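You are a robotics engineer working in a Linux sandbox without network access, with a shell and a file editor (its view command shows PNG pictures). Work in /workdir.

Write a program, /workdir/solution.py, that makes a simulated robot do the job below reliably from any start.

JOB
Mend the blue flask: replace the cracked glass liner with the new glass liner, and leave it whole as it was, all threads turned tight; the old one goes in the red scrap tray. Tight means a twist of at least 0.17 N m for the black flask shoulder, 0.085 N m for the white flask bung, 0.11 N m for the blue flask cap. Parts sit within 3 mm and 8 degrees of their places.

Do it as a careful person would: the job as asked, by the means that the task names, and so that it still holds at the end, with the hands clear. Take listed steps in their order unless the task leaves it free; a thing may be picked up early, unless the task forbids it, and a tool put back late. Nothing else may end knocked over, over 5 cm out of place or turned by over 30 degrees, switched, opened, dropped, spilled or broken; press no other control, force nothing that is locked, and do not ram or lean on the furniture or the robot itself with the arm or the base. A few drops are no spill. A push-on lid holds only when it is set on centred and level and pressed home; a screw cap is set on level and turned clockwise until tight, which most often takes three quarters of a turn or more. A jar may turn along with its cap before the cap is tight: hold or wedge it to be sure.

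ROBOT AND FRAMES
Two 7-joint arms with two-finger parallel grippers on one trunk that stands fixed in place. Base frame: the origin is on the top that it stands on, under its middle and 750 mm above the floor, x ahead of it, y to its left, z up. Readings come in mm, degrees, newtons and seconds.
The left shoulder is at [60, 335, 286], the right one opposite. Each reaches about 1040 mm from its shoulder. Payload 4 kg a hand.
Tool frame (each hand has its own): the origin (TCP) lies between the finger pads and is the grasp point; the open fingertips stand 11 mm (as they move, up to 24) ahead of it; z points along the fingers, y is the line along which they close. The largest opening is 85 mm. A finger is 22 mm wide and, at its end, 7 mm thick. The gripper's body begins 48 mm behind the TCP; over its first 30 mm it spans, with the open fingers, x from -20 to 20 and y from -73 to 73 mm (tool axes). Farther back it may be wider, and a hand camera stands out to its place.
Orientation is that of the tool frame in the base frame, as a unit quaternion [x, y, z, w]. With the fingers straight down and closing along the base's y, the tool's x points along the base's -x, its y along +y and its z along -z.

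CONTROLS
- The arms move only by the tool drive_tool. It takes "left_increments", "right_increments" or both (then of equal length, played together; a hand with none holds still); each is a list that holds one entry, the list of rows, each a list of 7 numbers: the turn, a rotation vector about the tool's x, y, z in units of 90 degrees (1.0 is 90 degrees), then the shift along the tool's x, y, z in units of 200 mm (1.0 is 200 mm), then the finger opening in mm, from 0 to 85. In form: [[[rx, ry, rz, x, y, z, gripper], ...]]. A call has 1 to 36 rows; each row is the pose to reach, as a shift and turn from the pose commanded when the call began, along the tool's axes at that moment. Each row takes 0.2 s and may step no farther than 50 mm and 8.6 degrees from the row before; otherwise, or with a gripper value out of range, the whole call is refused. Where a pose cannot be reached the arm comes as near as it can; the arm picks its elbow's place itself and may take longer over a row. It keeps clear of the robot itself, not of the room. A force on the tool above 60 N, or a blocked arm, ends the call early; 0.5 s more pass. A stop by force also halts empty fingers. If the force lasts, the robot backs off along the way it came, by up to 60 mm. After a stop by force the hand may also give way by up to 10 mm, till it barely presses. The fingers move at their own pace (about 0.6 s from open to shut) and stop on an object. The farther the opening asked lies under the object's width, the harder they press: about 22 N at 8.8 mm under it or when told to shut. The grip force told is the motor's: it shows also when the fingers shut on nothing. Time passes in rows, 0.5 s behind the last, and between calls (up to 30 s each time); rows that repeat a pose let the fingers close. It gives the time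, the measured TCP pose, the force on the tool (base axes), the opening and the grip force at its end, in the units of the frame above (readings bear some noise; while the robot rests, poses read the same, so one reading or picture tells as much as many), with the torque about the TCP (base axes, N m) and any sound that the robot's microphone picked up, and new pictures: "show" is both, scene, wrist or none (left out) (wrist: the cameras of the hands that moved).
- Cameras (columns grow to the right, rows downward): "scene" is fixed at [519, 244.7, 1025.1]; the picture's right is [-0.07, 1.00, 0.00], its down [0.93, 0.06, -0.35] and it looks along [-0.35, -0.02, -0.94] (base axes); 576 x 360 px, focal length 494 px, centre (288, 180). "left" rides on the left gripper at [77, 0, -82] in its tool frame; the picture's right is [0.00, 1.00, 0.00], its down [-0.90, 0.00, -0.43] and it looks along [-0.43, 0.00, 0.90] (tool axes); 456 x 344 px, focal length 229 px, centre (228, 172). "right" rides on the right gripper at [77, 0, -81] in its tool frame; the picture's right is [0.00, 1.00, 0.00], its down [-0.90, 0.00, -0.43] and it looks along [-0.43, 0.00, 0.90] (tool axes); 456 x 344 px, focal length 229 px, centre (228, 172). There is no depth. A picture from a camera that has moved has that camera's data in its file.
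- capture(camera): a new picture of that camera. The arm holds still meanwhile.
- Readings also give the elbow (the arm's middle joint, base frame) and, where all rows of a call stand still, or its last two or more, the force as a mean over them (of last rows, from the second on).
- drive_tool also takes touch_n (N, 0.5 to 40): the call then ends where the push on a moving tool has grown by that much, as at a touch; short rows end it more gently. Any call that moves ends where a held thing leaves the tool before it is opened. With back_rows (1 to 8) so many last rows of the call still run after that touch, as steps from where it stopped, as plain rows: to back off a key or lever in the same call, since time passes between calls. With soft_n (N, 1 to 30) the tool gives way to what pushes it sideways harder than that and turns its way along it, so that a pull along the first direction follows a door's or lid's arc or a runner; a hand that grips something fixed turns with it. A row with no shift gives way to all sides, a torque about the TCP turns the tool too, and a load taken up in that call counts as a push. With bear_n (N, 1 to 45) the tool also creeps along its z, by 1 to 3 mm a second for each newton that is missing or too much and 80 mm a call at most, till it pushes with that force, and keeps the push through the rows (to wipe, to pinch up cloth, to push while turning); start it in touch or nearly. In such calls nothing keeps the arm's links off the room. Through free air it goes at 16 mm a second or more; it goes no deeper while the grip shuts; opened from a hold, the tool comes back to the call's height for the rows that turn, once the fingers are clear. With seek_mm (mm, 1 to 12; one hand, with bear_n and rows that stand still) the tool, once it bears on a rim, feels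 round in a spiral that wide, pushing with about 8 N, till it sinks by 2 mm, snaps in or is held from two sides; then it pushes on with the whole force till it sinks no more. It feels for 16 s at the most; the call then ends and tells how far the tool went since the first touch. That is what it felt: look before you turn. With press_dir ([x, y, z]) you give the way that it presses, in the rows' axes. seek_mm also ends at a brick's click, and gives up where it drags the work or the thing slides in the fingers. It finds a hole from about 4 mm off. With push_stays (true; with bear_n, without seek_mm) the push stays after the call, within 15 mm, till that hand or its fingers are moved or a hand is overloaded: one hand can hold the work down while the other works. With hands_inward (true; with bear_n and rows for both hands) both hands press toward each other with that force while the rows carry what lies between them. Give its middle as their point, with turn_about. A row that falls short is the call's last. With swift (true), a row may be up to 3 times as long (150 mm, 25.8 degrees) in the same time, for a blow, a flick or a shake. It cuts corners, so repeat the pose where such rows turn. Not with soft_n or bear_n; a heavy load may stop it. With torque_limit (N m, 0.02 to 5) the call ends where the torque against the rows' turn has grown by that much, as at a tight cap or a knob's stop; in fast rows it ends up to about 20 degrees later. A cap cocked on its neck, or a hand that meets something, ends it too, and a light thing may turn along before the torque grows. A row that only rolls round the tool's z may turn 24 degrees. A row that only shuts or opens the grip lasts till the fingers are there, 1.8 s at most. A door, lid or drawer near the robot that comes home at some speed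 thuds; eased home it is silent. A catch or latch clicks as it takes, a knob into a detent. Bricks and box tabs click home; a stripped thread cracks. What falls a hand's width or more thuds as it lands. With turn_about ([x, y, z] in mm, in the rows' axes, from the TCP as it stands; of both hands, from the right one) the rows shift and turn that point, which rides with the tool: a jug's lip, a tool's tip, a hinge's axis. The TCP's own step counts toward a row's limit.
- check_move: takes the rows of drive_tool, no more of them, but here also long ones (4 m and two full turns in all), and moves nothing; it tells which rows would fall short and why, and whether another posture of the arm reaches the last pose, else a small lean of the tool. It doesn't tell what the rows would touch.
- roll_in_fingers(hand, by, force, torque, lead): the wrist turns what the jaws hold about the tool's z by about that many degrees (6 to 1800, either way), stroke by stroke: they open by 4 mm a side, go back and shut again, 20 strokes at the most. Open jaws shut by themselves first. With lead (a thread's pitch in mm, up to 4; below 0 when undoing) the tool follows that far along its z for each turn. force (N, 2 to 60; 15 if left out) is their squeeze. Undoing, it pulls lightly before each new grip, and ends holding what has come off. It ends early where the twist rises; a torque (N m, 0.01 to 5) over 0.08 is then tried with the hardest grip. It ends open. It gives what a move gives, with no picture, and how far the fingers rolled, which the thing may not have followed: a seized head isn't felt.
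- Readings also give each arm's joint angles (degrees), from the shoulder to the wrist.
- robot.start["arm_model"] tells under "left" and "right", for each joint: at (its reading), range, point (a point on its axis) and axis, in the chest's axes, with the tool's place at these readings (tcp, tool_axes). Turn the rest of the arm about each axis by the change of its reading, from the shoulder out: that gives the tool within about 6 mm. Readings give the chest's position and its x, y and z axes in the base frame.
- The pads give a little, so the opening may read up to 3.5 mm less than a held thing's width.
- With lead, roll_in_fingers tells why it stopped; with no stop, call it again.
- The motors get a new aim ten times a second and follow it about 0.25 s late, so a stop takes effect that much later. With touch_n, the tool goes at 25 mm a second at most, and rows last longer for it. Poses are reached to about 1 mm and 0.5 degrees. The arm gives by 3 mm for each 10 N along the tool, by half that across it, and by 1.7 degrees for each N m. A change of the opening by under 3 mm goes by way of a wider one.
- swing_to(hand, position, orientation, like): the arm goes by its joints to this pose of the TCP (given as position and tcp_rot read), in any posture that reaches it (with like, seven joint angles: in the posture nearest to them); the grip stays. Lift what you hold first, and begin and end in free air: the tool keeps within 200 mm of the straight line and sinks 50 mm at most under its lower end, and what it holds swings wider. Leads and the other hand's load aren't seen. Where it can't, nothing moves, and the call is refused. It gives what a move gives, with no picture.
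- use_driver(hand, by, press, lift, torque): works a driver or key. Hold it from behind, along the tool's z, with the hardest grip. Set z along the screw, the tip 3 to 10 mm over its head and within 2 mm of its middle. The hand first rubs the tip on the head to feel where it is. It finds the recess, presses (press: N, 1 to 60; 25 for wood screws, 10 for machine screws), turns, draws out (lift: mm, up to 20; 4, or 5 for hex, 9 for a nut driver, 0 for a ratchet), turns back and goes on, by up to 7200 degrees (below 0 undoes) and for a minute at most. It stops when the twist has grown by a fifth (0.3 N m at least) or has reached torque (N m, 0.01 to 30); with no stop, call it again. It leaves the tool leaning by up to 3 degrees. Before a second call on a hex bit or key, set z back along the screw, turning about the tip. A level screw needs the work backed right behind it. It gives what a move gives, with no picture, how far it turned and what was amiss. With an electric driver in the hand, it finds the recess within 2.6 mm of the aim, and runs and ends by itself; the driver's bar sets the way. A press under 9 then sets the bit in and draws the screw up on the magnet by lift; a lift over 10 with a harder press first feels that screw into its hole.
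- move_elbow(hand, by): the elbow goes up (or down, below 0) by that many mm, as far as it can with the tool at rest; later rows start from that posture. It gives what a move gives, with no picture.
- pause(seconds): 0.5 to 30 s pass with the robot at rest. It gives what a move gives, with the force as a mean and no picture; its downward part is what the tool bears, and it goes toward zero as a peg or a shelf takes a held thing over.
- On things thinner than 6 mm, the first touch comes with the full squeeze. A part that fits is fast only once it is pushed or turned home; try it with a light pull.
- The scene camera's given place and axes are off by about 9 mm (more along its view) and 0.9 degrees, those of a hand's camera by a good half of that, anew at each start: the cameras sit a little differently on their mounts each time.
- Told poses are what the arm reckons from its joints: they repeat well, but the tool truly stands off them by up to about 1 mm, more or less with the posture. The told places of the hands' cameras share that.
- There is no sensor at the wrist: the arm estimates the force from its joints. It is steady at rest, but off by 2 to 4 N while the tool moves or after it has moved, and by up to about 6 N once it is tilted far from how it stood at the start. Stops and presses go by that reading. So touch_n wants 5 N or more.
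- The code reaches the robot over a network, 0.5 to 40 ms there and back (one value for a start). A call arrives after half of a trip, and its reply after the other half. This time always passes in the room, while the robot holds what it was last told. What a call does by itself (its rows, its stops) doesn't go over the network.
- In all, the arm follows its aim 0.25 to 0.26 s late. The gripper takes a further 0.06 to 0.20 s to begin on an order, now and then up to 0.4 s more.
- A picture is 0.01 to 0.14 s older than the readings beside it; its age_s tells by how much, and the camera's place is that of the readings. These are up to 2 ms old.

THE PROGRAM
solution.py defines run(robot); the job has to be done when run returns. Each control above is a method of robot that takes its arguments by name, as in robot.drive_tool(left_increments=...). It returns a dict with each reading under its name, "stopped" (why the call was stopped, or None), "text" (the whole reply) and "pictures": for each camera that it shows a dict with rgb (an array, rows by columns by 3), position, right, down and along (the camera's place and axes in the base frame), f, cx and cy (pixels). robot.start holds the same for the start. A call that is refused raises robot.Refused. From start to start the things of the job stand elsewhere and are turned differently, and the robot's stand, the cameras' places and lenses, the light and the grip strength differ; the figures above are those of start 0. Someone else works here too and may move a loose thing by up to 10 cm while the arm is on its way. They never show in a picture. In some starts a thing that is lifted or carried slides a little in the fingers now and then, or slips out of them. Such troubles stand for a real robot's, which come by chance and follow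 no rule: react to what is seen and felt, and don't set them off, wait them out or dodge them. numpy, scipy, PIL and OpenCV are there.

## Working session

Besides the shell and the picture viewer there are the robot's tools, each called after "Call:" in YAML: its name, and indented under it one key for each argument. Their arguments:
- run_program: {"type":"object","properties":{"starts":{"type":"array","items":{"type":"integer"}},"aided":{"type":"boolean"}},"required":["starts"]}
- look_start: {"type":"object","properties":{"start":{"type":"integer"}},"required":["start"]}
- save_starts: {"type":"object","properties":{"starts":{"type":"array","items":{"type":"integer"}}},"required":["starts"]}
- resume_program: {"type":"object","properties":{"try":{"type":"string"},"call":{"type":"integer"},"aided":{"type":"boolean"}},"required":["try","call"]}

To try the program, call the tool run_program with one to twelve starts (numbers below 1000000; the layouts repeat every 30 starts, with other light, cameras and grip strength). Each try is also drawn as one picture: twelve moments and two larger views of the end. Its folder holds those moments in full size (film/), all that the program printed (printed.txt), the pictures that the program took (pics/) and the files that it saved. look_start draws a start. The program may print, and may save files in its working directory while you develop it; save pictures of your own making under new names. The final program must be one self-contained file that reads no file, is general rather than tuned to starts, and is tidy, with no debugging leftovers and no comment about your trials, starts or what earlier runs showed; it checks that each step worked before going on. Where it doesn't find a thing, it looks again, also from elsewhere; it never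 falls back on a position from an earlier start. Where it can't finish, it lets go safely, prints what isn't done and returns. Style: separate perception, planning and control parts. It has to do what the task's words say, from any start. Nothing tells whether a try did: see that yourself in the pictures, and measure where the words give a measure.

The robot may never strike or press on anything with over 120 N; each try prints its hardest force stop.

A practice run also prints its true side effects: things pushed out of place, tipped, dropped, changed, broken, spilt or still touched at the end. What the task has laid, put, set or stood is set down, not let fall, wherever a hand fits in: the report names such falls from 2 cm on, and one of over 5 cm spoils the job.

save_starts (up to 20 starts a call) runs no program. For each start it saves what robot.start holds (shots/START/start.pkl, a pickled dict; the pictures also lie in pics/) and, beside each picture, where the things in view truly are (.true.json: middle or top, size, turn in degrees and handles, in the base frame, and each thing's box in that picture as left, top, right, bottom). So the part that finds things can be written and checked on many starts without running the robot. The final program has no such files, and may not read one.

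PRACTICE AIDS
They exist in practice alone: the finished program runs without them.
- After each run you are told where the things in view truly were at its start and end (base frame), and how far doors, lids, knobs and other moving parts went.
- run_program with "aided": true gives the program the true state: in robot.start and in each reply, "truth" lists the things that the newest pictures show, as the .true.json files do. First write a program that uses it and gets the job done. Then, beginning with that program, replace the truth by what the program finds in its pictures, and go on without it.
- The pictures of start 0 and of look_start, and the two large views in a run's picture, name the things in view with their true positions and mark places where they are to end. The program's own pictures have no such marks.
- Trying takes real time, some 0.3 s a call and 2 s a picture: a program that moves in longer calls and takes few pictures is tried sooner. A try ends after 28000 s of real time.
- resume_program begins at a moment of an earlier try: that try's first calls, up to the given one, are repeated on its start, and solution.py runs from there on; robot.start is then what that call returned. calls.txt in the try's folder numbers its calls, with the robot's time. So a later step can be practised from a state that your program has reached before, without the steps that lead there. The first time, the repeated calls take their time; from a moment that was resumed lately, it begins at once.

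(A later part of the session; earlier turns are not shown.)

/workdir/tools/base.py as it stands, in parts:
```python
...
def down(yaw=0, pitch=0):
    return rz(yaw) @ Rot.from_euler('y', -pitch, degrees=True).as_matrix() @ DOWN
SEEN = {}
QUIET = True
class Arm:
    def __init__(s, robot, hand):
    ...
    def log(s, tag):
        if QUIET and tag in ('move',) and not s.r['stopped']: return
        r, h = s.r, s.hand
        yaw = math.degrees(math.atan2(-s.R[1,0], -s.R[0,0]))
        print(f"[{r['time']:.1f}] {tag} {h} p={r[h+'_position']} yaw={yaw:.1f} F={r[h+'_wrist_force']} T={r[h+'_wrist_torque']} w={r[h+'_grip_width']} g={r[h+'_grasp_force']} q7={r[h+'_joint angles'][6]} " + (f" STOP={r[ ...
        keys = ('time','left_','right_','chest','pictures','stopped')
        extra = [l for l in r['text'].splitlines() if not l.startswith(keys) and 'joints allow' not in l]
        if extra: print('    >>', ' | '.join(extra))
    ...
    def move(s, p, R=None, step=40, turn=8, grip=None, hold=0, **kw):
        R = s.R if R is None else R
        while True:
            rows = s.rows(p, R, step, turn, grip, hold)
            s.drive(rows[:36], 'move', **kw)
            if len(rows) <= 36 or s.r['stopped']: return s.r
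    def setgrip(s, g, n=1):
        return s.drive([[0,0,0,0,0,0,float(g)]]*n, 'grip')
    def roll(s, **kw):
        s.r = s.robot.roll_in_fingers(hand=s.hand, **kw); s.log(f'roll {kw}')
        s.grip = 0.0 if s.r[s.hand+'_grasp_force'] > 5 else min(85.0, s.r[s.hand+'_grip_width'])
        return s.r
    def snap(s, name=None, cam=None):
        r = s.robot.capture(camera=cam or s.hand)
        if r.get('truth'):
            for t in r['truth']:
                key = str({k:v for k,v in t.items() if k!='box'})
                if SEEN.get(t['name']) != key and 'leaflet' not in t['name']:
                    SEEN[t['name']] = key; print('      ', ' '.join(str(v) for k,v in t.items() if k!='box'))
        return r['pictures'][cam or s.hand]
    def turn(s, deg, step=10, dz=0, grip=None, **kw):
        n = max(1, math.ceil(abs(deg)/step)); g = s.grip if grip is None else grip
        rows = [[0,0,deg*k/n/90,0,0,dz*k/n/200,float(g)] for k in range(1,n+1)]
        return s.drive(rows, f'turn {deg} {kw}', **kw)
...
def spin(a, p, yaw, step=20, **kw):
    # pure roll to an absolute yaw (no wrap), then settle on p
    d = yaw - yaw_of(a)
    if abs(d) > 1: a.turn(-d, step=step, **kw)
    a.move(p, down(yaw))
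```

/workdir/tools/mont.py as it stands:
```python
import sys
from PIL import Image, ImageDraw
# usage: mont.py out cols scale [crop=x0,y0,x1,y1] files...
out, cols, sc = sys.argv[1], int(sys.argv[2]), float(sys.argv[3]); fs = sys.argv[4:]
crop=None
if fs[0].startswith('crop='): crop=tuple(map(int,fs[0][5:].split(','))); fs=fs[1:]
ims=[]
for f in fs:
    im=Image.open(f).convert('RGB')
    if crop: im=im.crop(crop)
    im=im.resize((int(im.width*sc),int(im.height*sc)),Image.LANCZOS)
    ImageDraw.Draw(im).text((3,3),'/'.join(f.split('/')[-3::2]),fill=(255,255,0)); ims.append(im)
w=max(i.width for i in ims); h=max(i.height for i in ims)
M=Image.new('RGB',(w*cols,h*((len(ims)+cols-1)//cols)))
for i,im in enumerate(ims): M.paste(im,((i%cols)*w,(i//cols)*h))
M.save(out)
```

Call:
resume_program:
  try: "runs/009_start9"
  call: 40
  aided: true

```text
start 9: the program ran to its end; ended at 153 s after 31 calls; force stops 0; side effects: fl stopper is still touched; picture: runs/010_start9/film.png
truly, at the start (base frame, mm): new glass liner middle [113.0, 182.0, 75.0], turned 68.0 degrees; black flask shoulder middle [175.0, -50.0, 146.0], turned 90.0 degrees; blue flask cap middle [175.0, -50.0, 171.0], turned 90.0 degrees; scrap tray top [256.0, -294.0, 4.0], turned 93.0 degrees; red scrap tray middle [256.0, -294.0, 18.0], turned 93.0 degrees; blue flask case middle [175.0, -50.0, 69.0], turned 90.0 degrees
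truly, at the end (base frame, mm): new glass liner middle [113.0, 182.0, 75.0], turned 68.0 degrees; black flask shoulder middle [174.0, -51.0, 146.0], turned 90.0 degrees; white flask bung middle [290.0, -30.0, 236.0], turned -8.0 degrees; blue flask cap middle [273.0, -135.0, 24.0], turned 88.0 degrees; cracked glass liner middle [175.0, -51.0, 91.0], turned 90.0 degrees; scrap tray top [256.0, -294.0, 4.0], turned 93.0 degrees; blue flask case middle [174.0, -51.0, 69.0], turned 90.0 degrees; red scrap tray middle [256.0, -294.0, 18.0], turned 93.0 degrees
.16, 0.01, 0.04] w=55.3 g=0.1 q7=29.6 
[131.1] grip right p=[176.4, -51.1, 200.6] yaw=-139.8 F=[2.0, -1.3, 2.8] T=[-0.43, -0.08, 0.09] w=37.3 g=39.2 q7=30.1 
[134.4] turn -160 {} right p=[175.4, -51.3, 201.2] yaw=20.3 F=[0.4, -0.6, 0.8] T=[-0.15, 0.13, 0.02] w=37.3 g=39.2 q7=148.2 
       black flask shoulder [176.0, -52.0, 147.0] [64.0, 64.0, 52.0] 90.0 0 [120.0, 174.0]
       white flask bung [176.0, -51.0, 176.0] [38.0, 38.0, 30.0] -149.0 1 [160.0, 191.0]
       blue flask case [175.0, -52.0, 70.0] [60.0, 60.0, 122.0] 90.0 1 [8.0, 131.0]
[135.5] grip right p=[175.3, -49.9, 201.1] yaw=20.1 F=[0.0, -0.2, 2.0] T=[-0.01, 0.08, -0.07] w=55.3 g=0.2 q7=148.3 
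[138.2] turn 160.1489395929941 {} right p=[175.6, -50.1, 201.1] yaw=-140.1 F=[1.1, -0.3, -0.1] T=[0.02, 0.29, 0.04] w=55.3 g=0.0 q7=31.8 
[141.2] grip right p=[175.0, -51.3, 202.5] yaw=-140.0 F=[0.2, -0.6, 0.2] T=[-0.23, -0.29, 0.05] w=37.6 g=39.2 q7=31.4 
[144.5] turn -160 {} right p=[175.4, -51.6, 203.4] yaw=20.0 F=[2.9, -0.1, 0.0] T=[-0.08, 0.18, 0.04] w=37.6 g=39.0 q7=148.2 
       black flask shoulder [175.0, -52.0, 147.0] [64.0, 64.0, 52.0] 90.0 0 [121.0, 174.0]
       white flask bung [175.0, -52.0, 177.0] [38.0, 38.0, 30.0] 12.0 1 [161.0, 192.0]
       blue flask case [175.0, -52.0, 70.0] [60.0, 60.0, 122.0] 90.0 0 [9.0, 131.0]
[147.4] pull right p=[174.5, -50.4, 250.0] yaw=19.9 F=[0.1, 0.4, -0.4] T=[-0.02, 0.12, 0.04] w=37.6 g=38.7 q7=138.5 
       orange lip seal [176.0, -52.0, 164.0] [40.0, 40.0, 11.0] 90.0 1 [158.0, 170.0]
       black flask shoulder [176.0, -52.0, 147.0] [64.0, 64.0, 52.0] 90.0 1 [120.0, 174.0]
       white flask bung [174.0, -51.0, 223.0] [38.0, 38.0, 30.0] 12.0 1 [208.0, 238.0]
       cracked glass liner [175.0, -52.0, 92.0] [53.0, 53.0, 150.0] 90.0 1 [16.0, 167.0]
       blue flask case [175.0, -52.0, 70.0] [60.0, 60.0, 122.0] 90.0 1 [8.0, 131.0]
       white flask bung [280.0, 30.0, 232.0] [38.0, 38.0, 30.0] -8.0 0 [217.0, 248.0]
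[150.7] grip left p=[174.6, -51.7, 70.4] yaw=-131.7 F=[2.1, -2.9, -1.5] T=[0.09, -0.02, -0.7] w=85.1 g=0.0 q7=0.5 
       orange lip seal [175.0, -52.0, 164.0] [40.0, 40.0, 11.0] 90.0 0 [158.0, 169.0]
       black flask shoulder [174.0, -51.0, 146.0] [64.0, 64.0, 52.0] 90.0 0 [120.0, 173.0]
       white flask bung [290.0, -30.0, 236.0] [38.0, 38.0, 30.0] -8.0 0 [221.0, 252.0]
       cracked glass liner [175.0, -51.0, 91.0] [53.0, 53.0, 150.0] 90.0 0 [16.0, 166.0]
       blue flask case [174.0, -51.0, 69.0] [60.0, 60.0, 122.0] 90.0 0 [8.0, 130.0]
```

```bash
cd /workdir; R=$(ls -d runs/*|tail -1); cat $R/calls.txt | tail -9;  python3 tools/mont.py view/a.png 3 1.2 $(ls runs/009*/pics/*right.png | tail -4|head -2) $(ls $R/pics/*right.png | tail -2) $(ls $R/pics/*left.png | tail -1) $(ls $R/pics/*scene.png | tail -1)
```

```text
63 147.4 s capture
64 148.9 s drive_tool
65 148.9 s capture
66 149.8 s drive_tool
67 150.7 s drive_tool
68 152.1 s drive_tool
69 153.4 s drive_tool
70 153.4 s capture
71 153.4 s capture
```

View /workdir/view/a.png

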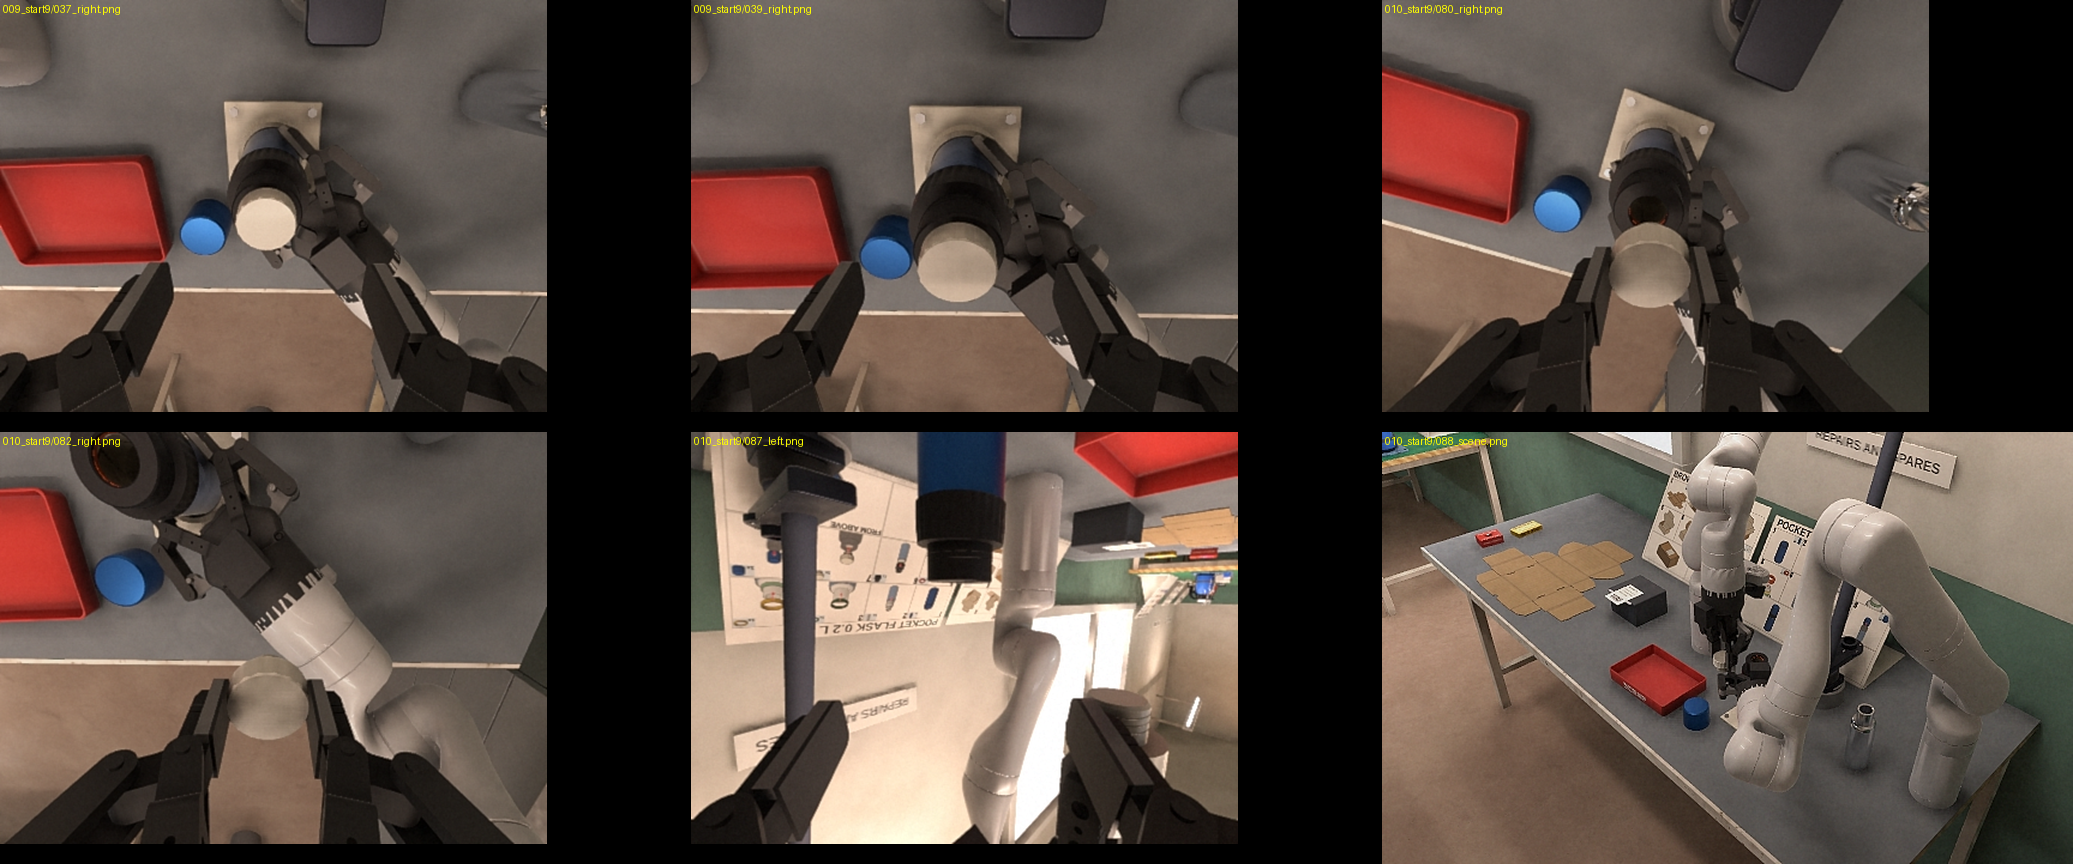

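```bash
cd /workdir; cat > tools/e3.py <<'EOF'
def run(robot):
    a = Arm(robot, 'right'); b = Arm(robot, 'left')
    F = np.array([175,-51,0.])
    a.move([270,-260,260], down(0))
    a.move([270,-260,70], down(0))
    a.move([270,-260,20], down(0), step=4, touch_n=5); a.setgrip(85)
    a.move([270,-260,260], down(0))
    a.move(F+[0,0,250], down(0)); a.snap()
    for k in range(4):
        z = 150+1.3*k
        a.setgrip(82)
        spin(a, F+[0,0,z], -140)
        a.move(F+[0,0,z], down(-140))
        a.setgrip(0)
        a.turn(-160, step=12, dz=-1.3); a.snap()
    a.move(F+[0,0,250], step=4, touch_n=8); a.log('pull'); a.snap()
    a.move([270,-330,260], down(0))
    a.move([270,-330,70], down(0))
    a.move([270,-330,20], down(0), step=4, touch_n=5); a.setgrip(85)
    a.move([270,-330,260], down(0))
    a.move(F+[0,0,250], down(0)); a.snap()
    a.move(F+[0,0,200], down(0)); a.snap()
    a.move(F+[0,-100,300], down(0))
    b.setgrip(85)
    R = b.R; P = b.p
    b.move(P - 120*R[:,2], R)
    R = down(-135, 90)
    b.move(P - 120*R[:,2] + [0,0,160], R); b.snap()
    b.move(P - 70*R[:,2] + [0,0,160], R); b.snap()
    b.move(P - 50*R[:,2] + [0,0,150], R); b.snap()
    a.snap(cam='scene')
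EOF
cat tools/base.py tools/e3.py > solution.py
```

```text
(no output)
```

Call:
resume_program:
  try: "runs/010_start9"
  call: 64
  aided: true

```text
start 9: the program ran to its end; ended at 233 s after 56 calls; force stops 0; side effects: none; picture: runs/011_start9/film.png
truly, at the start (base frame, mm): new glass liner middle [113.0, 182.0, 75.0], turned 68.0 degrees; black flask shoulder middle [175.0, -50.0, 146.0], turned 90.0 degrees; blue flask cap middle [175.0, -50.0, 171.0], turned 90.0 degrees; scrap tray top [256.0, -294.0, 4.0], turned 93.0 degrees; red scrap tray middle [256.0, -294.0, 18.0], turned 93.0 degrees; blue flask case middle [175.0, -50.0, 69.0], turned 90.0 degrees
truly, at the end (base frame, mm): new glass liner middle [113.0, 182.0, 75.0], turned 68.0 degrees; green buffer ring middle [175.0, -51.0, 143.0], turned 90.0 degrees; yellow centring ring middle [174.0, -51.0, 153.0], turned 90.0 degrees; orange lip seal middle [174.0, -51.0, 164.0], turned 90.0 degrees; black flask shoulder middle [267.0, -330.0, 30.0], turned -13.0 degrees; white flask bung middle [272.0, -260.0, 19.0], turned -11.0 degrees; blue flask cap middle [273.0, -135.0, 24.0], turned 88.0 degrees; cracked glass liner middle [175.0, -51.0, 91.0], turned 90.0 degrees; scrap tray top [256.0, -294.0, 4.0], turned 93.0 degrees; blue flask case middle [175.0, -51.0, 69.0], turned 89.0 degrees; red scrap tray middle [256.0, -294.0, 18.0], turned 93.0 degrees; flask leaflet middle [-173.0, -159.0, 133.0], turned 92.0 degrees
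truly, parts that move: brown mailer right inner wall turns from 90 (shut) to 0 (open) degrees: 0 at the start, 0 to 0 on the way, 0 at the end; brown mailer right wall top turns from 90 (shut) to 0 (open) degrees: 0 at the start, 0 to 0 on the way, 0 at the end
] yaw=20.4 F=[4.8, -1.0, 0.1] T=[0.61, 0.47, 0.16] w=62.5 g=38.6 q7=157.1 
       orange lip seal [175.0, -50.0, 164.0] [40.0, 40.0, 11.0] 90.0 0 [158.0, 170.0]
       black flask shoulder [175.0, -51.0, 151.0] [64.0, 64.0, 52.0] -148.0 0 [124.0, 177.0]
[195.5] grip right p=[174.9, -51.3, 154.6] yaw=20.0 F=[0.6, 1.9, 1.0] T=[-0.27, 0.27, 0.09] w=82.4 g=0.1 q7=155.6 
[198.3] turn 160.03614301436372 {} right p=[174.9, -51.2, 154.4] yaw=-140.4 F=[0.0, 1.2, 0.3] T=[0.0, -0.06, 0.1] w=82.4 g=0.1 q7=34.1 
[201.4] grip right p=[175.3, -51.1, 153.9] yaw=-139.9 F=[2.1, -1.1, -1.7] T=[-0.1, 0.08, 0.01] w=62.8 g=38.6 q7=32.9 
[204.7] turn -160 {} right p=[176.1, -50.7, 155.2] yaw=20.3 F=[2.5, 0.7, 0.1] T=[-0.21, 0.02, 0.05] w=62.8 g=38.3 q7=155.4 
       orange lip seal [176.0, -51.0, 164.0] [40.0, 40.0, 11.0] 90.0 1 [158.0, 170.0]
       black flask shoulder [175.0, -51.0, 152.0] [64.0, 64.0, 52.0] 12.0 0 [126.0, 179.0]
       cracked glass liner [175.0, -51.0, 91.0] [53.0, 53.0, 150.0] 90.0 1 [16.0, 167.0]
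       blue flask case [175.0, -51.0, 69.0] [60.0, 60.0, 122.0] 90.0 1 [8.0, 131.0]
[210.0] pull right p=[174.1, -50.5, 249.9] yaw=20.1 F=[0.2, 0.7, -0.8] T=[-0.04, 0.17, -0.1] w=62.8 g=38.4 q7=137.1 
       green buffer ring [177.0, -52.0, 143.0] [40.0, 40.0, 9.0] 90.0 1 [139.0, 148.0]
       yellow centring ring [176.0, -52.0, 153.0] [40.0, 40.0, 10.0] 90.0 1 [148.0, 158.0]
       orange lip seal [176.0, -52.0, 164.0] [40.0, 40.0, 11.0] 90.0 1 [158.0, 170.0]
       black flask shoulder [173.0, -51.0, 247.0] [64.0, 64.0, 52.0] 11.0 0 [220.0, 273.0]
       cracked glass liner [176.0, -52.0, 91.0] [53.0, 53.0, 150.0] 90.0 1 [16.0, 167.0]
       blue flask case [175.0, -52.0, 69.0] [60.0, 60.0, 122.0] 90.0 1 [8.0, 131.0]
[220.0] grip right p=[273.4, -330.4, 93.2] yaw=0.1 F=[-1.4, 0.6, 0.1] T=[-0.06, -0.21, 0.04] w=85.1 g=0.0 q7=175.2 
       black flask shoulder [267.0, -330.0, 30.0] [64.0, 64.0, 52.0] -13.0 0 [4.0, 57.0]
[228.8] grip left p=[174.5, -51.8, 70.0] yaw=-132.2 F=[3.2, -1.9, -2.5] T=[-0.29, 0.05, -0.47] w=85.1 g=0.0 q7=0.6 
       green buffer ring [175.0, -51.0, 143.0] [40.0, 40.0, 9.0] 90.0 0 [139.0, 148.0]
       yellow centring ring [174.0, -51.0, 153.0] [40.0, 40.0, 10.0] 90.0 0 [148.0, 158.0]
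       orange lip seal [174.0, -51.0, 164.0] [40.0, 40.0, 11.0] 90.0 0 [158.0, 169.0]
       cracked glass liner [175.0, -51.0, 91.0] [53.0, 53.0, 150.0] 90.0 0 [16.0, 166.0]
       blue flask case [175.0, -51.0, 69.0] [60.0, 60.0, 122.0] 89.0 0 [8.0, 130.0]
```

```bash
cd /workdir; R=$(ls -d runs/*|tail -1); grep -E "shoulder|turn -160|pull" $R/printed.txt | cut -c1-150; tail -14 $R/calls.txt;  python3 tools/mont.py view/a.png 3 1.3 $(ls $R/pics/*right.png | tail -3) $(ls $R/pics/*left.png | tail -3)
```

```text
       black flask shoulder [176.0, -52.0, 147.0] [64.0, 64.0, 52.0] 90.0 1 [120.0, 174.0]
[174.3] turn -160 {} right p=[175.7, -50.4, 151.6] yaw=20.5 F=[-0.4, -3.9, 1.1] T=[0.32, 0.06, 0.04] w=62.5 g=38.0 q7=100.9 
       black flask shoulder [176.0, -50.0, 148.0] [64.0, 64.0, 52.0] -110.0 1 [121.0, 175.0]
[184.4] turn -160 {} right p=[175.7, -50.7, 152.0] yaw=20.1 F=[4.3, 0.2, 0.4] T=[0.12, 0.33, 0.16] w=63.5 g=38.7 q7=139.9 
       black flask shoulder [175.0, -51.0, 149.0] [64.0, 64.0, 52.0] 50.0 0 [123.0, 176.0]
[194.4] turn -160 {} right p=[176.1, -50.7, 154.5] yaw=20.4 F=[4.8, -1.0, 0.1] T=[0.61, 0.47, 0.16] w=62.5 g=38.6 q7=157.1 
       black flask shoulder [175.0, -51.0, 151.0] [64.0, 64.0, 52.0] -148.0 0 [124.0, 177.0]
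[204.7] turn -160 {} right p=[176.1, -50.7, 155.2] yaw=20.3 F=[2.5, 0.7, 0.1] T=[-0.21, 0.02, 0.05] w=62.8 g=38.3 q7=155.4 
       black flask shoulder [175.0, -51.0, 152.0] [64.0, 64.0, 52.0] 12.0 0 [126.0, 179.0]
[210.0] pull right p=[174.1, -50.5, 249.9] yaw=20.1 F=[0.2, 0.7, -0.8] T=[-0.04, 0.17, -0.1] w=62.8 g=38.4 q7=137.1 
       black flask shoulder [173.0, -51.0, 247.0] [64.0, 64.0, 52.0] 11.0 0 [220.0, 273.0]
       black flask shoulder [267.0, -330.0, 30.0] [64.0, 64.0, 52.0] -13.0 0 [4.0, 57.0]
107 225.4 s drive_tool
108 225.5 s capture
109 226.4 s drive_tool
110 226.4 s capture
111 227.7 s drive_tool
112 228.8 s drive_tool
113 229.9 s drive_tool
114 231.2 s drive_tool
115 231.2 s capture
116 232.1 s drive_tool
117 232.1 s capture
118 232.8 s drive_tool
119 232.8 s capture
120 232.8 s capture
```

View /workdir/view/a.png

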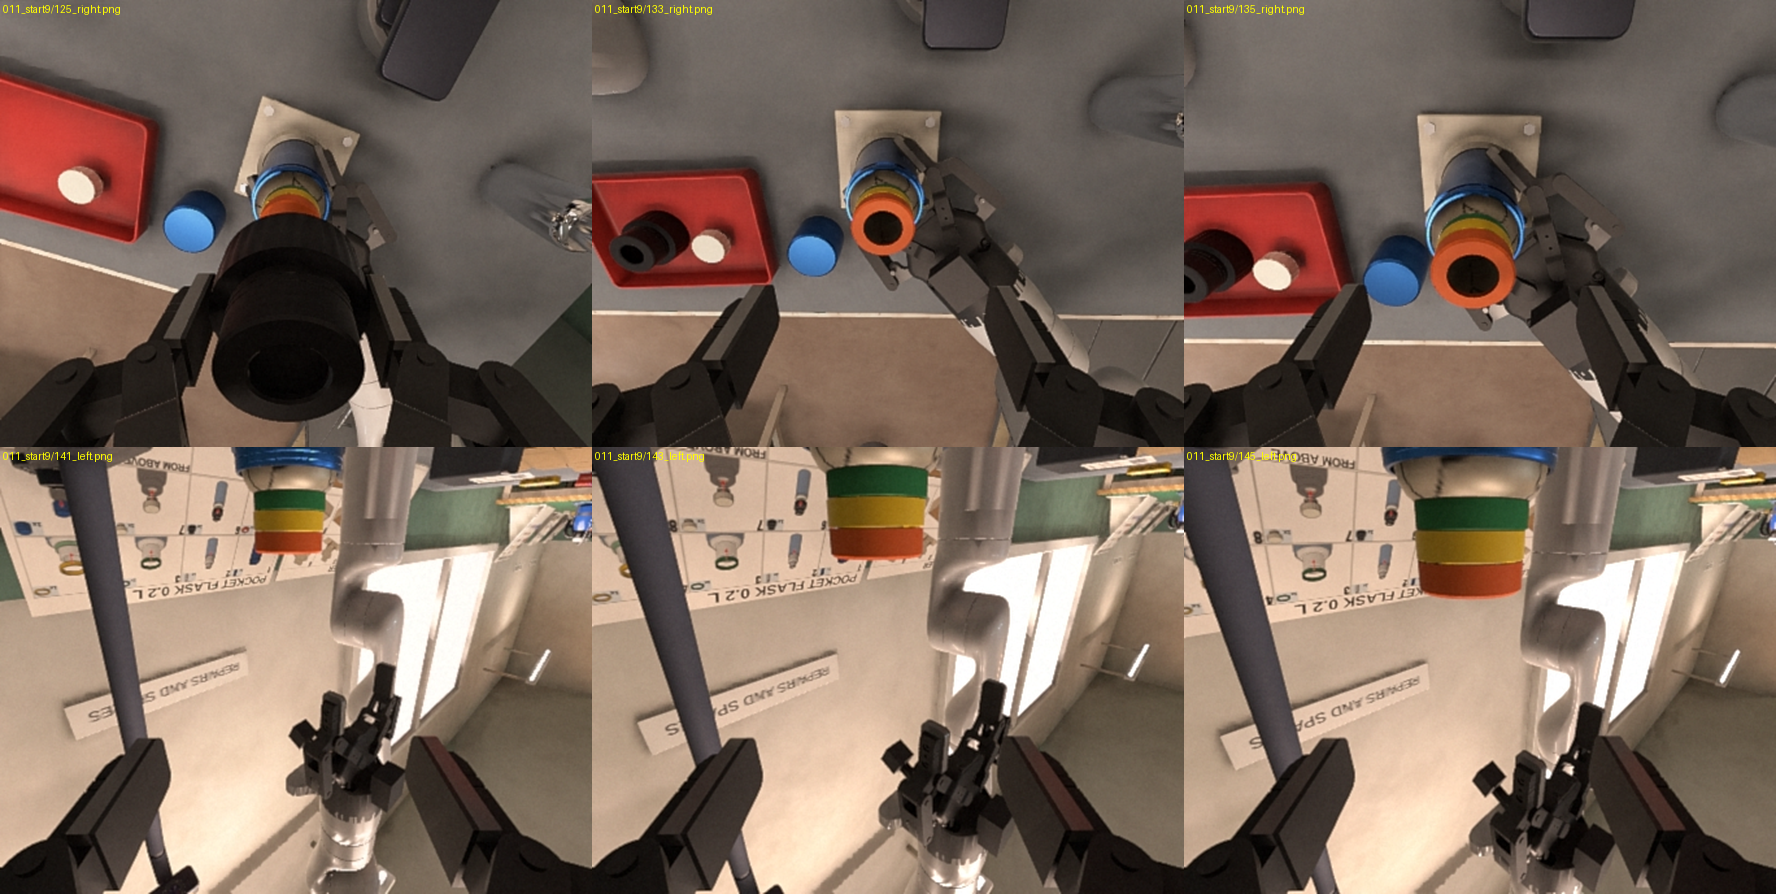

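```bash
cd /workdir; ls runs tools; sed -n '/21[0-9]\.[0-9]\]/p' runs/011_start9/printed.txt | cut -c1-220; cat tools/base.py | sed -n 1,200p | wc -l; sed -n 96,112p runs/011_start9/calls.txt
```

```text
runs:
002_start1
004_start22
005_start22
006_start22
007_start22
008_start9
009_start9
010_start9
011_start9

tools:
base.py
e1.py
e2.py
e3.py
kin.py
mont.py
[210.0] pull right p=[174.1, -50.5, 249.9] yaw=20.1 F=[0.2, 0.7, -0.8] T=[-0.04, 0.17, -0.1] w=62.8 g=38.4 q7=137.1 
79
96 199.8 s drive_tool
97 201.4 s drive_tool
98 204.7 s drive_tool
99 204.7 s capture
100 210.0 s drive_tool
101 210.0 s capture
102 212.1 s drive_tool
103 217.8 s drive_tool
104 218.9 s drive_tool
105 220.0 s drive_tool
106 223.2 s drive_tool
107 225.4 s drive_tool
108 225.5 s capture
109 226.4 s drive_tool
110 226.4 s capture
111 227.7 s drive_tool
112 228.8 s drive_tool
```

```bash
cd /workdir; cat > tools/e3.py <<'EOF'
def run(robot):
    a = Arm(robot, 'right'); b = Arm(robot, 'left')
    F = np.array([174.7,-51,0.])
    R = b.R
    b.move(F + [0,0,215] - 150*R[:,2], R)
    a.move(F+[0,0,260], down(-45)); a.setgrip(56)
    a.move(F+[0,0,165], down(-45), step=20); a.move(F+[0,0,165], down(-45)); b.snap()
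    for g in (46, 42, 39, 36):
        a.setgrip(g)
    b.snap()
    for z in (168, 172, 180, 200):
        a.move(F+[0,0,z], step=2); a.log('lift'); b.snap()
EOF
cat tools/base.py tools/e3.py > solution.py
```

```text
(no output)
```

Call:
resume_program:
  try: "runs/011_start9"
  call: 114
  aided: true

```text
start 9: the program ran to its end; ended at 246 s after 19 calls; force stops 0; side effects: fl guide is still touched; picture: runs/012_start9/film.png
truly, at the start (base frame, mm): new glass liner middle [113.0, 182.0, 75.0], turned 68.0 degrees; black flask shoulder middle [175.0, -50.0, 146.0], turned 90.0 degrees; blue flask cap middle [175.0, -50.0, 171.0], turned 90.0 degrees; scrap tray top [256.0, -294.0, 4.0], turned 93.0 degrees; red scrap tray middle [256.0, -294.0, 18.0], turned 93.0 degrees; blue flask case middle [175.0, -50.0, 69.0], turned 90.0 degrees
truly, at the end (base frame, mm): new glass liner middle [113.0, 182.0, 75.0], turned 68.0 degrees; green buffer ring middle [174.0, -51.0, 143.0], turned 89.0 degrees; yellow centring ring middle [174.0, -51.0, 188.0], turned 92.0 degrees; orange lip seal middle [174.0, -51.0, 198.0], turned 90.0 degrees; black flask shoulder middle [264.0, -328.0, 30.0], turned -17.0 degrees; white flask bung middle [273.0, -259.0, 19.0], turned -12.0 degrees; blue flask cap middle [273.0, -135.0, 24.0], turned 88.0 degrees; cracked glass liner middle [174.0, -52.0, 91.0], turned 89.0 degrees; scrap tray top [256.0, -294.0, 4.0], turned 93.0 degrees; blue flask case middle [175.0, -51.0, 69.0], turned 89.0 degrees; red scrap tray middle [256.0, -294.0, 18.0], turned 93.0 degrees; flask leaflet middle [-173.0, -159.0, 133.0], turned 92.0 degrees
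truly, parts that move: brown mailer right inner wall turns from 90 (shut) to 0 (open) degrees: 0 at the start, 0 to 0 on the way, 0 at the end; brown mailer right wall top turns from 90 (shut) to 0 (open) degrees: 0 at the start, 0 to 0 on the way, 0 at the end
 30.0] -12.0 0 [4.0, 34.0]
       blue flask cap [273.0, -135.0, 24.0] [60.0, 60.0, 48.0] 88.0 0 [0.0, 48.0]
       cracked glass liner [174.0, -52.0, 91.0] [53.0, 53.0, 150.0] 89.0 0 [16.0, 166.0]
       scrap tray [256.0, -294.0, 4.0] [194.0, 134.0] 93.0
       blue flask case [175.0, -51.0, 69.0] [60.0, 60.0, 122.0] 89.0 0 [8.0, 130.0]
       red scrap tray [256.0, -294.0, 18.0] [200.0, 140.0, 35.0] 93.0 0 [0.0, 35.0]
[237.3] grip right p=[174.7, -50.7, 165.1] yaw=-45.0 F=[-0.2, 2.1, 0.0] T=[-0.13, 0.18, -0.01] w=46.1 g=0.1 q7=70.8 
[238.5] grip right p=[174.7, -50.7, 165.1] yaw=-45.0 F=[-0.5, 1.6, 0.6] T=[-0.05, 0.16, -0.01] w=41.9 g=0.0 q7=70.8 
[239.7] grip right p=[174.7, -50.7, 165.0] yaw=-45.0 F=[-0.7, 2.6, 0.3] T=[-0.17, 0.13, 0.01] w=39.2 g=0.5 q7=70.8 
[240.6] grip right p=[174.7, -50.6, 165.1] yaw=-45.0 F=[-0.2, 2.2, 0.4] T=[-0.11, 0.17, 0.0] w=39.2 g=14.2 q7=70.8 
       green buffer ring [175.0, -51.0, 143.0] [40.0, 40.0, 9.0] 89.0 0 [138.0, 148.0]
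[241.5] lift right p=[174.3, -51.2, 168.3] yaw=-45.0 F=[0.5, 1.7, 0.8] T=[-0.15, 0.21, 0.11] w=39.2 g=14.0 q7=70.6 
       green buffer ring [174.0, -51.0, 146.0] [40.0, 40.0, 9.0] 89.0 0 [142.0, 151.0]
       yellow centring ring [174.0, -51.0, 156.0] [40.0, 40.0, 10.0] 92.0 0 [151.0, 161.0]
       orange lip seal [174.0, -51.0, 167.0] [40.0, 40.0, 11.0] 90.0 0 [161.0, 172.0]
[242.4] lift right p=[175.4, -51.8, 172.4] yaw=-45.0 F=[0.7, 2.0, -0.3] T=[-0.22, 0.2, 0.0] w=39.2 g=14.0 q7=70.6 
       green buffer ring [175.0, -52.0, 150.0] [40.0, 40.0, 9.0] 89.0 0 [146.0, 155.0]
       yellow centring ring [175.0, -52.0, 160.0] [40.0, 40.0, 10.0] 92.0 0 [155.0, 165.0]
       orange lip seal [175.0, -51.0, 171.0] [40.0, 40.0, 11.0] 90.0 0 [165.0, 176.0]
[243.8] lift right p=[174.8, -50.5, 179.3] yaw=-45.0 F=[-1.3, 1.2, 0.6] T=[-0.02, 0.02, -0.08] w=39.2 g=13.7 q7=70.2 
       green buffer ring [175.0, -51.0, 157.0] [40.0, 40.0, 9.0] 89.0 0 [153.0, 162.0]
       yellow centring ring [175.0, -51.0, 167.0] [40.0, 40.0, 10.0] 92.0 0 [162.0, 172.0]
       orange lip seal [174.0, -50.0, 178.0] [40.0, 40.0, 11.0] 90.0 0 [172.0, 183.0]
[246.5] lift right p=[174.3, -50.9, 199.9] yaw=-45.0 F=[-0.3, 0.3, 0.3] T=[-0.02, 0.12, 0.03] w=39.2 g=13.0 q7=69.4 
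       green buffer ring [174.0, -51.0, 143.0] [40.0, 40.0, 9.0] 89.0 0 [139.0, 148.0]
       yellow centring ring [174.0, -51.0, 188.0] [40.0, 40.0, 10.0] 92.0 0 [182.0, 193.0]
       orange lip seal [174.0, -51.0, 198.0] [40.0, 40.0, 11.0] 90.0 0 [193.0, 204.0]
```

```bash
cd /workdir; R=$(ls -d runs/*|tail -1); head -c 1500 $R/printed.txt | cut -c1-150;  python3 tools/mont.py view/a.png 3 2 crop=128,0,328,220 $(ls $R/pics/*left.png | tail -6)
```

```text
[234.0] grip right p=[174.6, -51.3, 260.4] yaw=-45.0 F=[1.1, 0.4, 0.4] T=[0.08, 0.2, 0.0] w=56.0 g=0.0 q7=68.2 
       new glass liner [113.0, 182.0, 75.0] [53.0, 53.0, 150.0] 68.0 0 [0.0, 150.0]
       green buffer ring [174.0, -51.0, 143.0] [40.0, 40.0, 9.0] 89.0 0 [139.0, 148.0]
       yellow centring ring [174.0, -51.0, 153.0] [40.0, 40.0, 10.0] 92.0 0 [148.0, 158.0]
       orange lip seal [174.0, -51.0, 164.0] [40.0, 40.0, 11.0] 90.0 0 [158.0, 169.0]
       black flask shoulder [264.0, -328.0, 30.0] [64.0, 64.0, 52.0] -17.0 0 [4.0, 57.0]
       white flask bung [273.0, -259.0, 19.0] [38.0, 38.0, 30.0] -12.0 0 [4.0, 34.0]
       blue flask cap [273.0, -135.0, 24.0] [60.0, 60.0, 48.0] 88.0 0 [0.0, 48.0]
       cracked glass liner [174.0, -52.0, 91.0] [53.0, 53.0, 150.0] 89.0 0 [16.0, 166.0]
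       scrap tray [256.0, -294.0, 4.0] [194.0, 134.0] 93.0
       blue flask case [175.0, -51.0, 69.0] [60.0, 60.0, 122.0] 89.0 0 [8.0, 130.0]
       red scrap tray [256.0, -294.0, 18.0] [200.0, 140.0, 35.0] 93.0 0 [0.0, 35.0]
[237.3] grip right p=[174.7, -50.7, 165.1] yaw=-45.0 F=[-0.2, 2.1, 0.0] T=[-0.13, 0.18, -0.01] w=46.1 g=0.1 q7=70.8 
[238.5] grip right p=[174.7, -50.7, 165.1] yaw=-45.0 F=[-0.5, 1.6, 0.6] T=[-0.05, 0.16, -0.01] w=41.9 g=0.0 q7=70.8 
[239.7] grip right p=[174.7, -50.7, 165.0] yaw=-45.0 F=[-0.7, 2.6, 0.3] T=[-0.17, 0.13, 0.01] w=39.2 g=0.5 q7=70.8 
[240.6] grip right p=[174.7, -50.6, 165.1] yaw=-45.0 F=[-0.2, 2.2, 0.4] T=[-0.11, 0.17, 0.0] w=39.2 g=14.2 q7=70.8 
  
```

View /workdir/view/a.png

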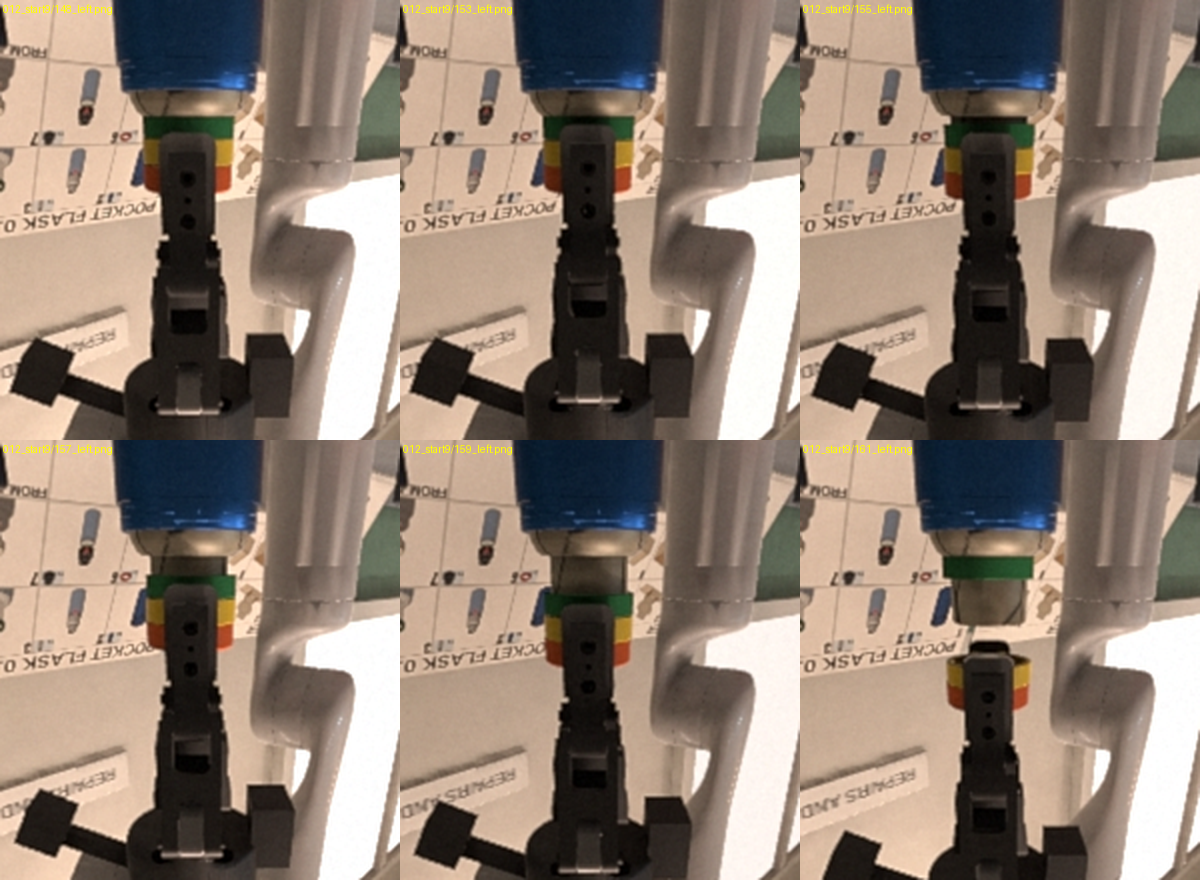

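```bash
cd /workdir; cat runs/008_start9/calls.txt | sed -n 10,17p; cat >> tools/base.py <<'EOF'
def tr(r, *keys):
    out = []
    for k in keys:
        for t in r.get('truth', []):
            if k in t['name'] and 'centre' in t: out.append(f"{k}:{[int(v) for v in t['centre']]} y{t['yaw']:.0f} t{t['tilt']}")
    return '  '.join(out)
def peek(a, *keys):
    print('      ', tr(a.robot.capture(camera=a.hand), *keys))
EOF
cat > tools/e3.py <<'EOF'
def run(robot):
    a = Arm(robot, 'right'); b = Arm(robot, 'left')
    F = np.array([175,-50.5,0.])
    spin(a, F+[0,0,178], -20)
    for tq in (0.05, 0.08, 0.11, 0.14, 0.18, 0.22, 0.27, 0.33, 0.4):
        a.setgrip(80); spin(a, F+[0,0,178], -20)
        a.roll(by=40, force=25, lead=3, torque=tq); peek(a, 'cap', 'shoulder', 'case')
EOF
cat tools/base.py tools/e3.py > solution.py
```

```text
10 16.1 s drive_tool
11 17.4 s drive_tool
12 17.4 s capture
13 18.7 s drive_tool
14 19.4 s drive_tool
15 19.4 s capture
16 40.7 s roll_in_fingers
17 40.7 s capture
```

Call:
resume_program:
  try: "runs/008_start9"
  call: 14
  aided: true

```text
start 9: the program ran to its end; ended at 144 s after 42 calls; force stops 0; side effects: fl case is still touched; picture: runs/013_start9/film.png
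truly, at the start (base frame, mm): new glass liner middle [113.0, 182.0, 75.0], turned 68.0 degrees; black flask shoulder middle [175.0, -50.0, 146.0], turned 90.0 degrees; blue flask cap middle [175.0, -50.0, 171.0], turned 90.0 degrees; scrap tray top [256.0, -294.0, 4.0], turned 93.0 degrees; red scrap tray middle [256.0, -294.0, 18.0], turned 93.0 degrees; blue flask case middle [175.0, -50.0, 69.0], turned 90.0 degrees
truly, at the end (base frame, mm): new glass liner middle [113.0, 182.0, 75.0], turned 68.0 degrees; black flask shoulder middle [175.0, -51.0, 146.0], turned 90.0 degrees; blue flask cap middle [175.0, -51.0, 171.0], turned 90.0 degrees; scrap tray top [256.0, -294.0, 4.0], turned 93.0 degrees; blue flask case middle [175.0, -51.0, 69.0], turned 90.0 degrees; red scrap tray middle [256.0, -294.0, 18.0], turned 93.0 degrees; flask leaflet middle [-173.0, -159.0, 133.0], turned 92.0 degrees
146] y90 t0  case:[175, -50, 69] y90 t0
[88.0] grip right p=[175.0, -49.8, 178.6] yaw=-22.0 F=[-0.1, 1.2, -0.6] T=[-0.18, 0.07, -0.02] w=80.8 g=0.1 q7=113.4 
[88.7] turn -2.01332834739296 {} right p=[175.1, -49.8, 178.5] yaw=-19.7 F=[0.7, 2.9, 0.4] T=[-0.4, 0.19, 0.07] w=80.8 g=0.2 q7=115.1 
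[101.2] roll {'by': 40, 'force': 25, 'lead': 3, 'torque': 0.22} right p=[174.5, -49.8, 179.4] yaw=-22.7 F=[-0.1, 1.6, 0.4] T=[-0.19, 0.1, 0.02] w=73.6 g=0.0 q7=111.1  STOP=the twist at the wrist rose to the torque asked for
    >> fingers rolled: 2.0 | strokes: 2
       cap:[175, -50, 171] y90 t0  shoulder:[175, -50, 146] y90 t0  case:[175, -50, 69] y90 t0
[102.1] grip right p=[174.5, -49.8, 179.4] yaw=-22.7 F=[-0.4, 2.1, 0.8] T=[-0.25, 0.06, 0.04] w=80.8 g=0.1 q7=111.1 
[102.8] turn -2.7322978597957324 {} right p=[174.3, -49.7, 179.2] yaw=-19.9 F=[-0.5, 0.2, 0.0] T=[-0.01, 0.05, 0.03] w=80.8 g=0.0 q7=113.3 
[115.5] roll {'by': 40, 'force': 25, 'lead': 3, 'torque': 0.27} right p=[175.4, -50.2, 178.4] yaw=-21.6 F=[-0.1, 1.6, -1.5] T=[-0.23, 0.01, 0.09] w=73.6 g=0.0 q7=111.4  STOP=the twist at the wrist rose to the torque asked for
    >> fingers rolled: 2.0 | strokes: 2
       cap:[175, -51, 171] y91 t0  shoulder:[175, -51, 146] y90 t0  case:[175, -51, 69] y90 t0
[116.4] grip right p=[175.4, -50.2, 178.4] yaw=-21.6 F=[0.0, 1.6, -1.0] T=[-0.25, 0.02, 0.09] w=80.8 g=0.0 q7=111.4 
[117.1] turn -1.563254544901401 {} right p=[175.5, -50.2, 178.4] yaw=-20.0 F=[0.9, -0.1, 1.3] T=[0.05, 0.16, 0.11] w=80.8 g=0.1 q7=112.6 
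[129.7] roll {'by': 40, 'force': 25, 'lead': 3, 'torque': 0.33} right p=[174.7, -50.2, 178.7] yaw=-25.4 F=[-0.5, 0.0, -0.5] T=[0.03, -0.06, 0.19] w=73.6 g=0.0 q7=106.4  STOP=the twist at the wrist rose to the torque asked for
    >> fingers rolled: 1.0 | strokes: 2
       cap:[175, -51, 171] y90 t0  shoulder:[175, -51, 146] y90 t0  case:[175, -51, 69] y90 t0
[130.6] grip right p=[174.7, -50.2, 178.7] yaw=-25.4 F=[0.3, 0.3, -0.4] T=[-0.02, 0.04, 0.19] w=80.8 g=0.1 q7=106.4 
[131.3] turn -5.405439278092029 {} right p=[174.4, -50.2, 178.5] yaw=-20.1 F=[1.0, 1.3, -0.8] T=[-0.19, 0.15, 0.06] w=80.8 g=0.1 q7=110.8 
[144.0] roll {'by': 40, 'force': 25, 'lead': 3, 'torque': 0.4} right p=[174.6, -49.6, 179.2] yaw=-22.6 F=[1.4, 1.1, -0.2] T=[-0.2, 0.19, 0.01] w=73.6 g=0.2 q7=107.3  STOP=the twist at the wrist rose to the torque asked for
    >> fingers rolled: 1.0 | strokes: 2
       cap:[175, -51, 171] y90 t0  shoulder:[175, -51, 146] y90 t0  case:[175, -51, 69] y90 t0
```

```bash
cd /workdir; R=$(ls -d runs/*|tail -1); grep -vE "\] (grip|turn)" $R/printed.txt | cut -c1-260 | sed 's/F=.*w=/w=/'
```

```text
[34.5] roll {'by': 40, 'force': 25, 'lead': 3, 'torque': 0.05} right p=[175.4, -50.0, 178.6] yaw=-20.0 w=73.6 g=0.0 q7=120.4  STOP=the twist at the wrist rose to the torque asked for
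    >> fingers rolled: 0.0 | strokes: 2
       cap:[175, -50, 171] y90 t0  shoulder:[175, -50, 146] y90 t0  case:[175, -50, 69] y90 t0
[47.7] roll {'by': 40, 'force': 25, 'lead': 3, 'torque': 0.08} right p=[174.9, -50.0, 178.6] yaw=-20.1 w=73.6 g=0.0 q7=118.3  STOP=the twist at the wrist rose to the torque asked for
    >> fingers rolled: 0.0 | strokes: 2
       cap:[175, -50, 171] y90 t0  shoulder:[175, -50, 146] y90 t0  case:[175, -50, 69] y90 t0
[60.6] roll {'by': 40, 'force': 25, 'lead': 3, 'torque': 0.11} right p=[174.9, -49.9, 178.1] yaw=-20.6 w=73.6 g=0.1 q7=117.1  STOP=the twist at the wrist rose to the torque asked for
    >> fingers rolled: 1.0 | strokes: 2
       cap:[175, -50, 171] y90 t0  shoulder:[175, -50, 146] y90 t0  case:[175, -50, 69] y90 t0
[73.8] roll {'by': 40, 'force': 25, 'lead': 3, 'torque': 0.14} right p=[174.4, -49.5, 178.1] yaw=-20.8 w=73.6 g=0.0 q7=115.6  STOP=the twist at the wrist rose to the torque asked for
    >> fingers rolled: 1.0 | strokes: 2
       cap:[175, -50, 171] y91 t0  shoulder:[175, -50, 146] y90 t0  case:[175, -50, 69] y90 t0
[87.1] roll {'by': 40, 'force': 25, 'lead': 3, 'torque': 0.18} right p=[175.0, -49.8, 178.7] yaw=-22.0 w=73.6 g=0.0 q7=113.4  STOP=the twist at the wrist rose to the torque asked for
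    >> fingers rolled: 2.0 | strokes: 2
       cap:[175, -50, 171] y91 t0  shoulder:[175, -50, 146] y90 t0  case:[175, -50, 69] y90 t0
[101.2] roll {'by': 40, 'force': 25, 'lead': 3, 'torque': 0.22} right p=[174.5, -49.8, 179.4] yaw=-22.7 w=73.6 g=0.0 q7=111.1  STOP=the twist at the wrist rose to the torque asked for
    >> fingers rolled: 2.0 | strokes: 2
       cap:[175, -50, 171] y90 t0  shoulder:[175, -50, 146] y90 t0  case:[175, -50, 69] y90 t0
[115.5] roll {'by': 40, 'force': 25, 'lead': 3, 'torque': 0.27} right p=[175.4, -50.2, 178.4] yaw=-21.6 w=73.6 g=0.0 q7=111.4  STOP=the twist at the wrist rose to the torque asked for
    >> fingers rolled: 2.0 | strokes: 2
       cap:[175, -51, 171] y91 t0  shoulder:[175, -51, 146] y90 t0  case:[175, -51, 69] y90 t0
[129.7] roll {'by': 40, 'force': 25, 'lead': 3, 'torque': 0.33} right p=[174.7, -50.2, 178.7] yaw=-25.4 w=73.6 g=0.0 q7=106.4  STOP=the twist at the wrist rose to the torque asked for
    >> fingers rolled: 1.0 | strokes: 2
       cap:[175, -51, 171] y90 t0  shoulder:[175, -51, 146] y90 t0  case:[175, -51, 69] y90 t0
[144.0] roll {'by': 40, 'force': 25, 'lead': 3, 'torque': 0.4} right p=[174.6, -49.6, 179.2] yaw=-22.6 w=73.6 g=0.2 q7=107.3  STOP=the twist at the wrist rose to the torque asked for
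    >> fingers rolled: 1.0 | strokes: 2
       cap:[175, -51, 171] y90 t0  shoulder:[175, -51, 146] y90 t0  case:[175, -51, 69] y90 t0
```

```bash
cd /workdir; python3 - <<'EOF'
s=open('/workdir/tools/base.py').read()
s=s.replace("if QUIET and tag in ('move',) and not s.r['stopped']: return","if QUIET and tag.split()[0] in MUTE and not s.r['stopped']: return")
s=s.replace("QUIET = True","QUIET = True\nMUTE = {'move'}")
open('/workdir/tools/base.py','w').write(s)
EOF
cat > tools/e3.py <<'EOF'
MUTE |= {'grip','turn'}
def run(robot):
    a = Arm(robot, 'right'); b = Arm(robot, 'left')
    F = np.array([175,-50.5,0.])
    for tq in (0.04, 0.07, 0.10, 0.13, 0.16, 0.2, 0.25, 0.3, 0.36):
        a.setgrip(80); spin(a, F+[0,0,178], -50)
        r = robot.roll_in_fingers(hand='right', by=-12, force=25, torque=tq); a.r = r; a.grip = r['right_grip_width']
        print(tq, r['stopped'], r.get('fingers rolled'), end=''); peek(a, 'cap', 'shoulder', 'case')
EOF
cat tools/base.py tools/e3.py > solution.py; tail -2 runs/013_start9/calls.txt
```

```text
55 144.0 s roll_in_fingers
56 144.0 s capture
```

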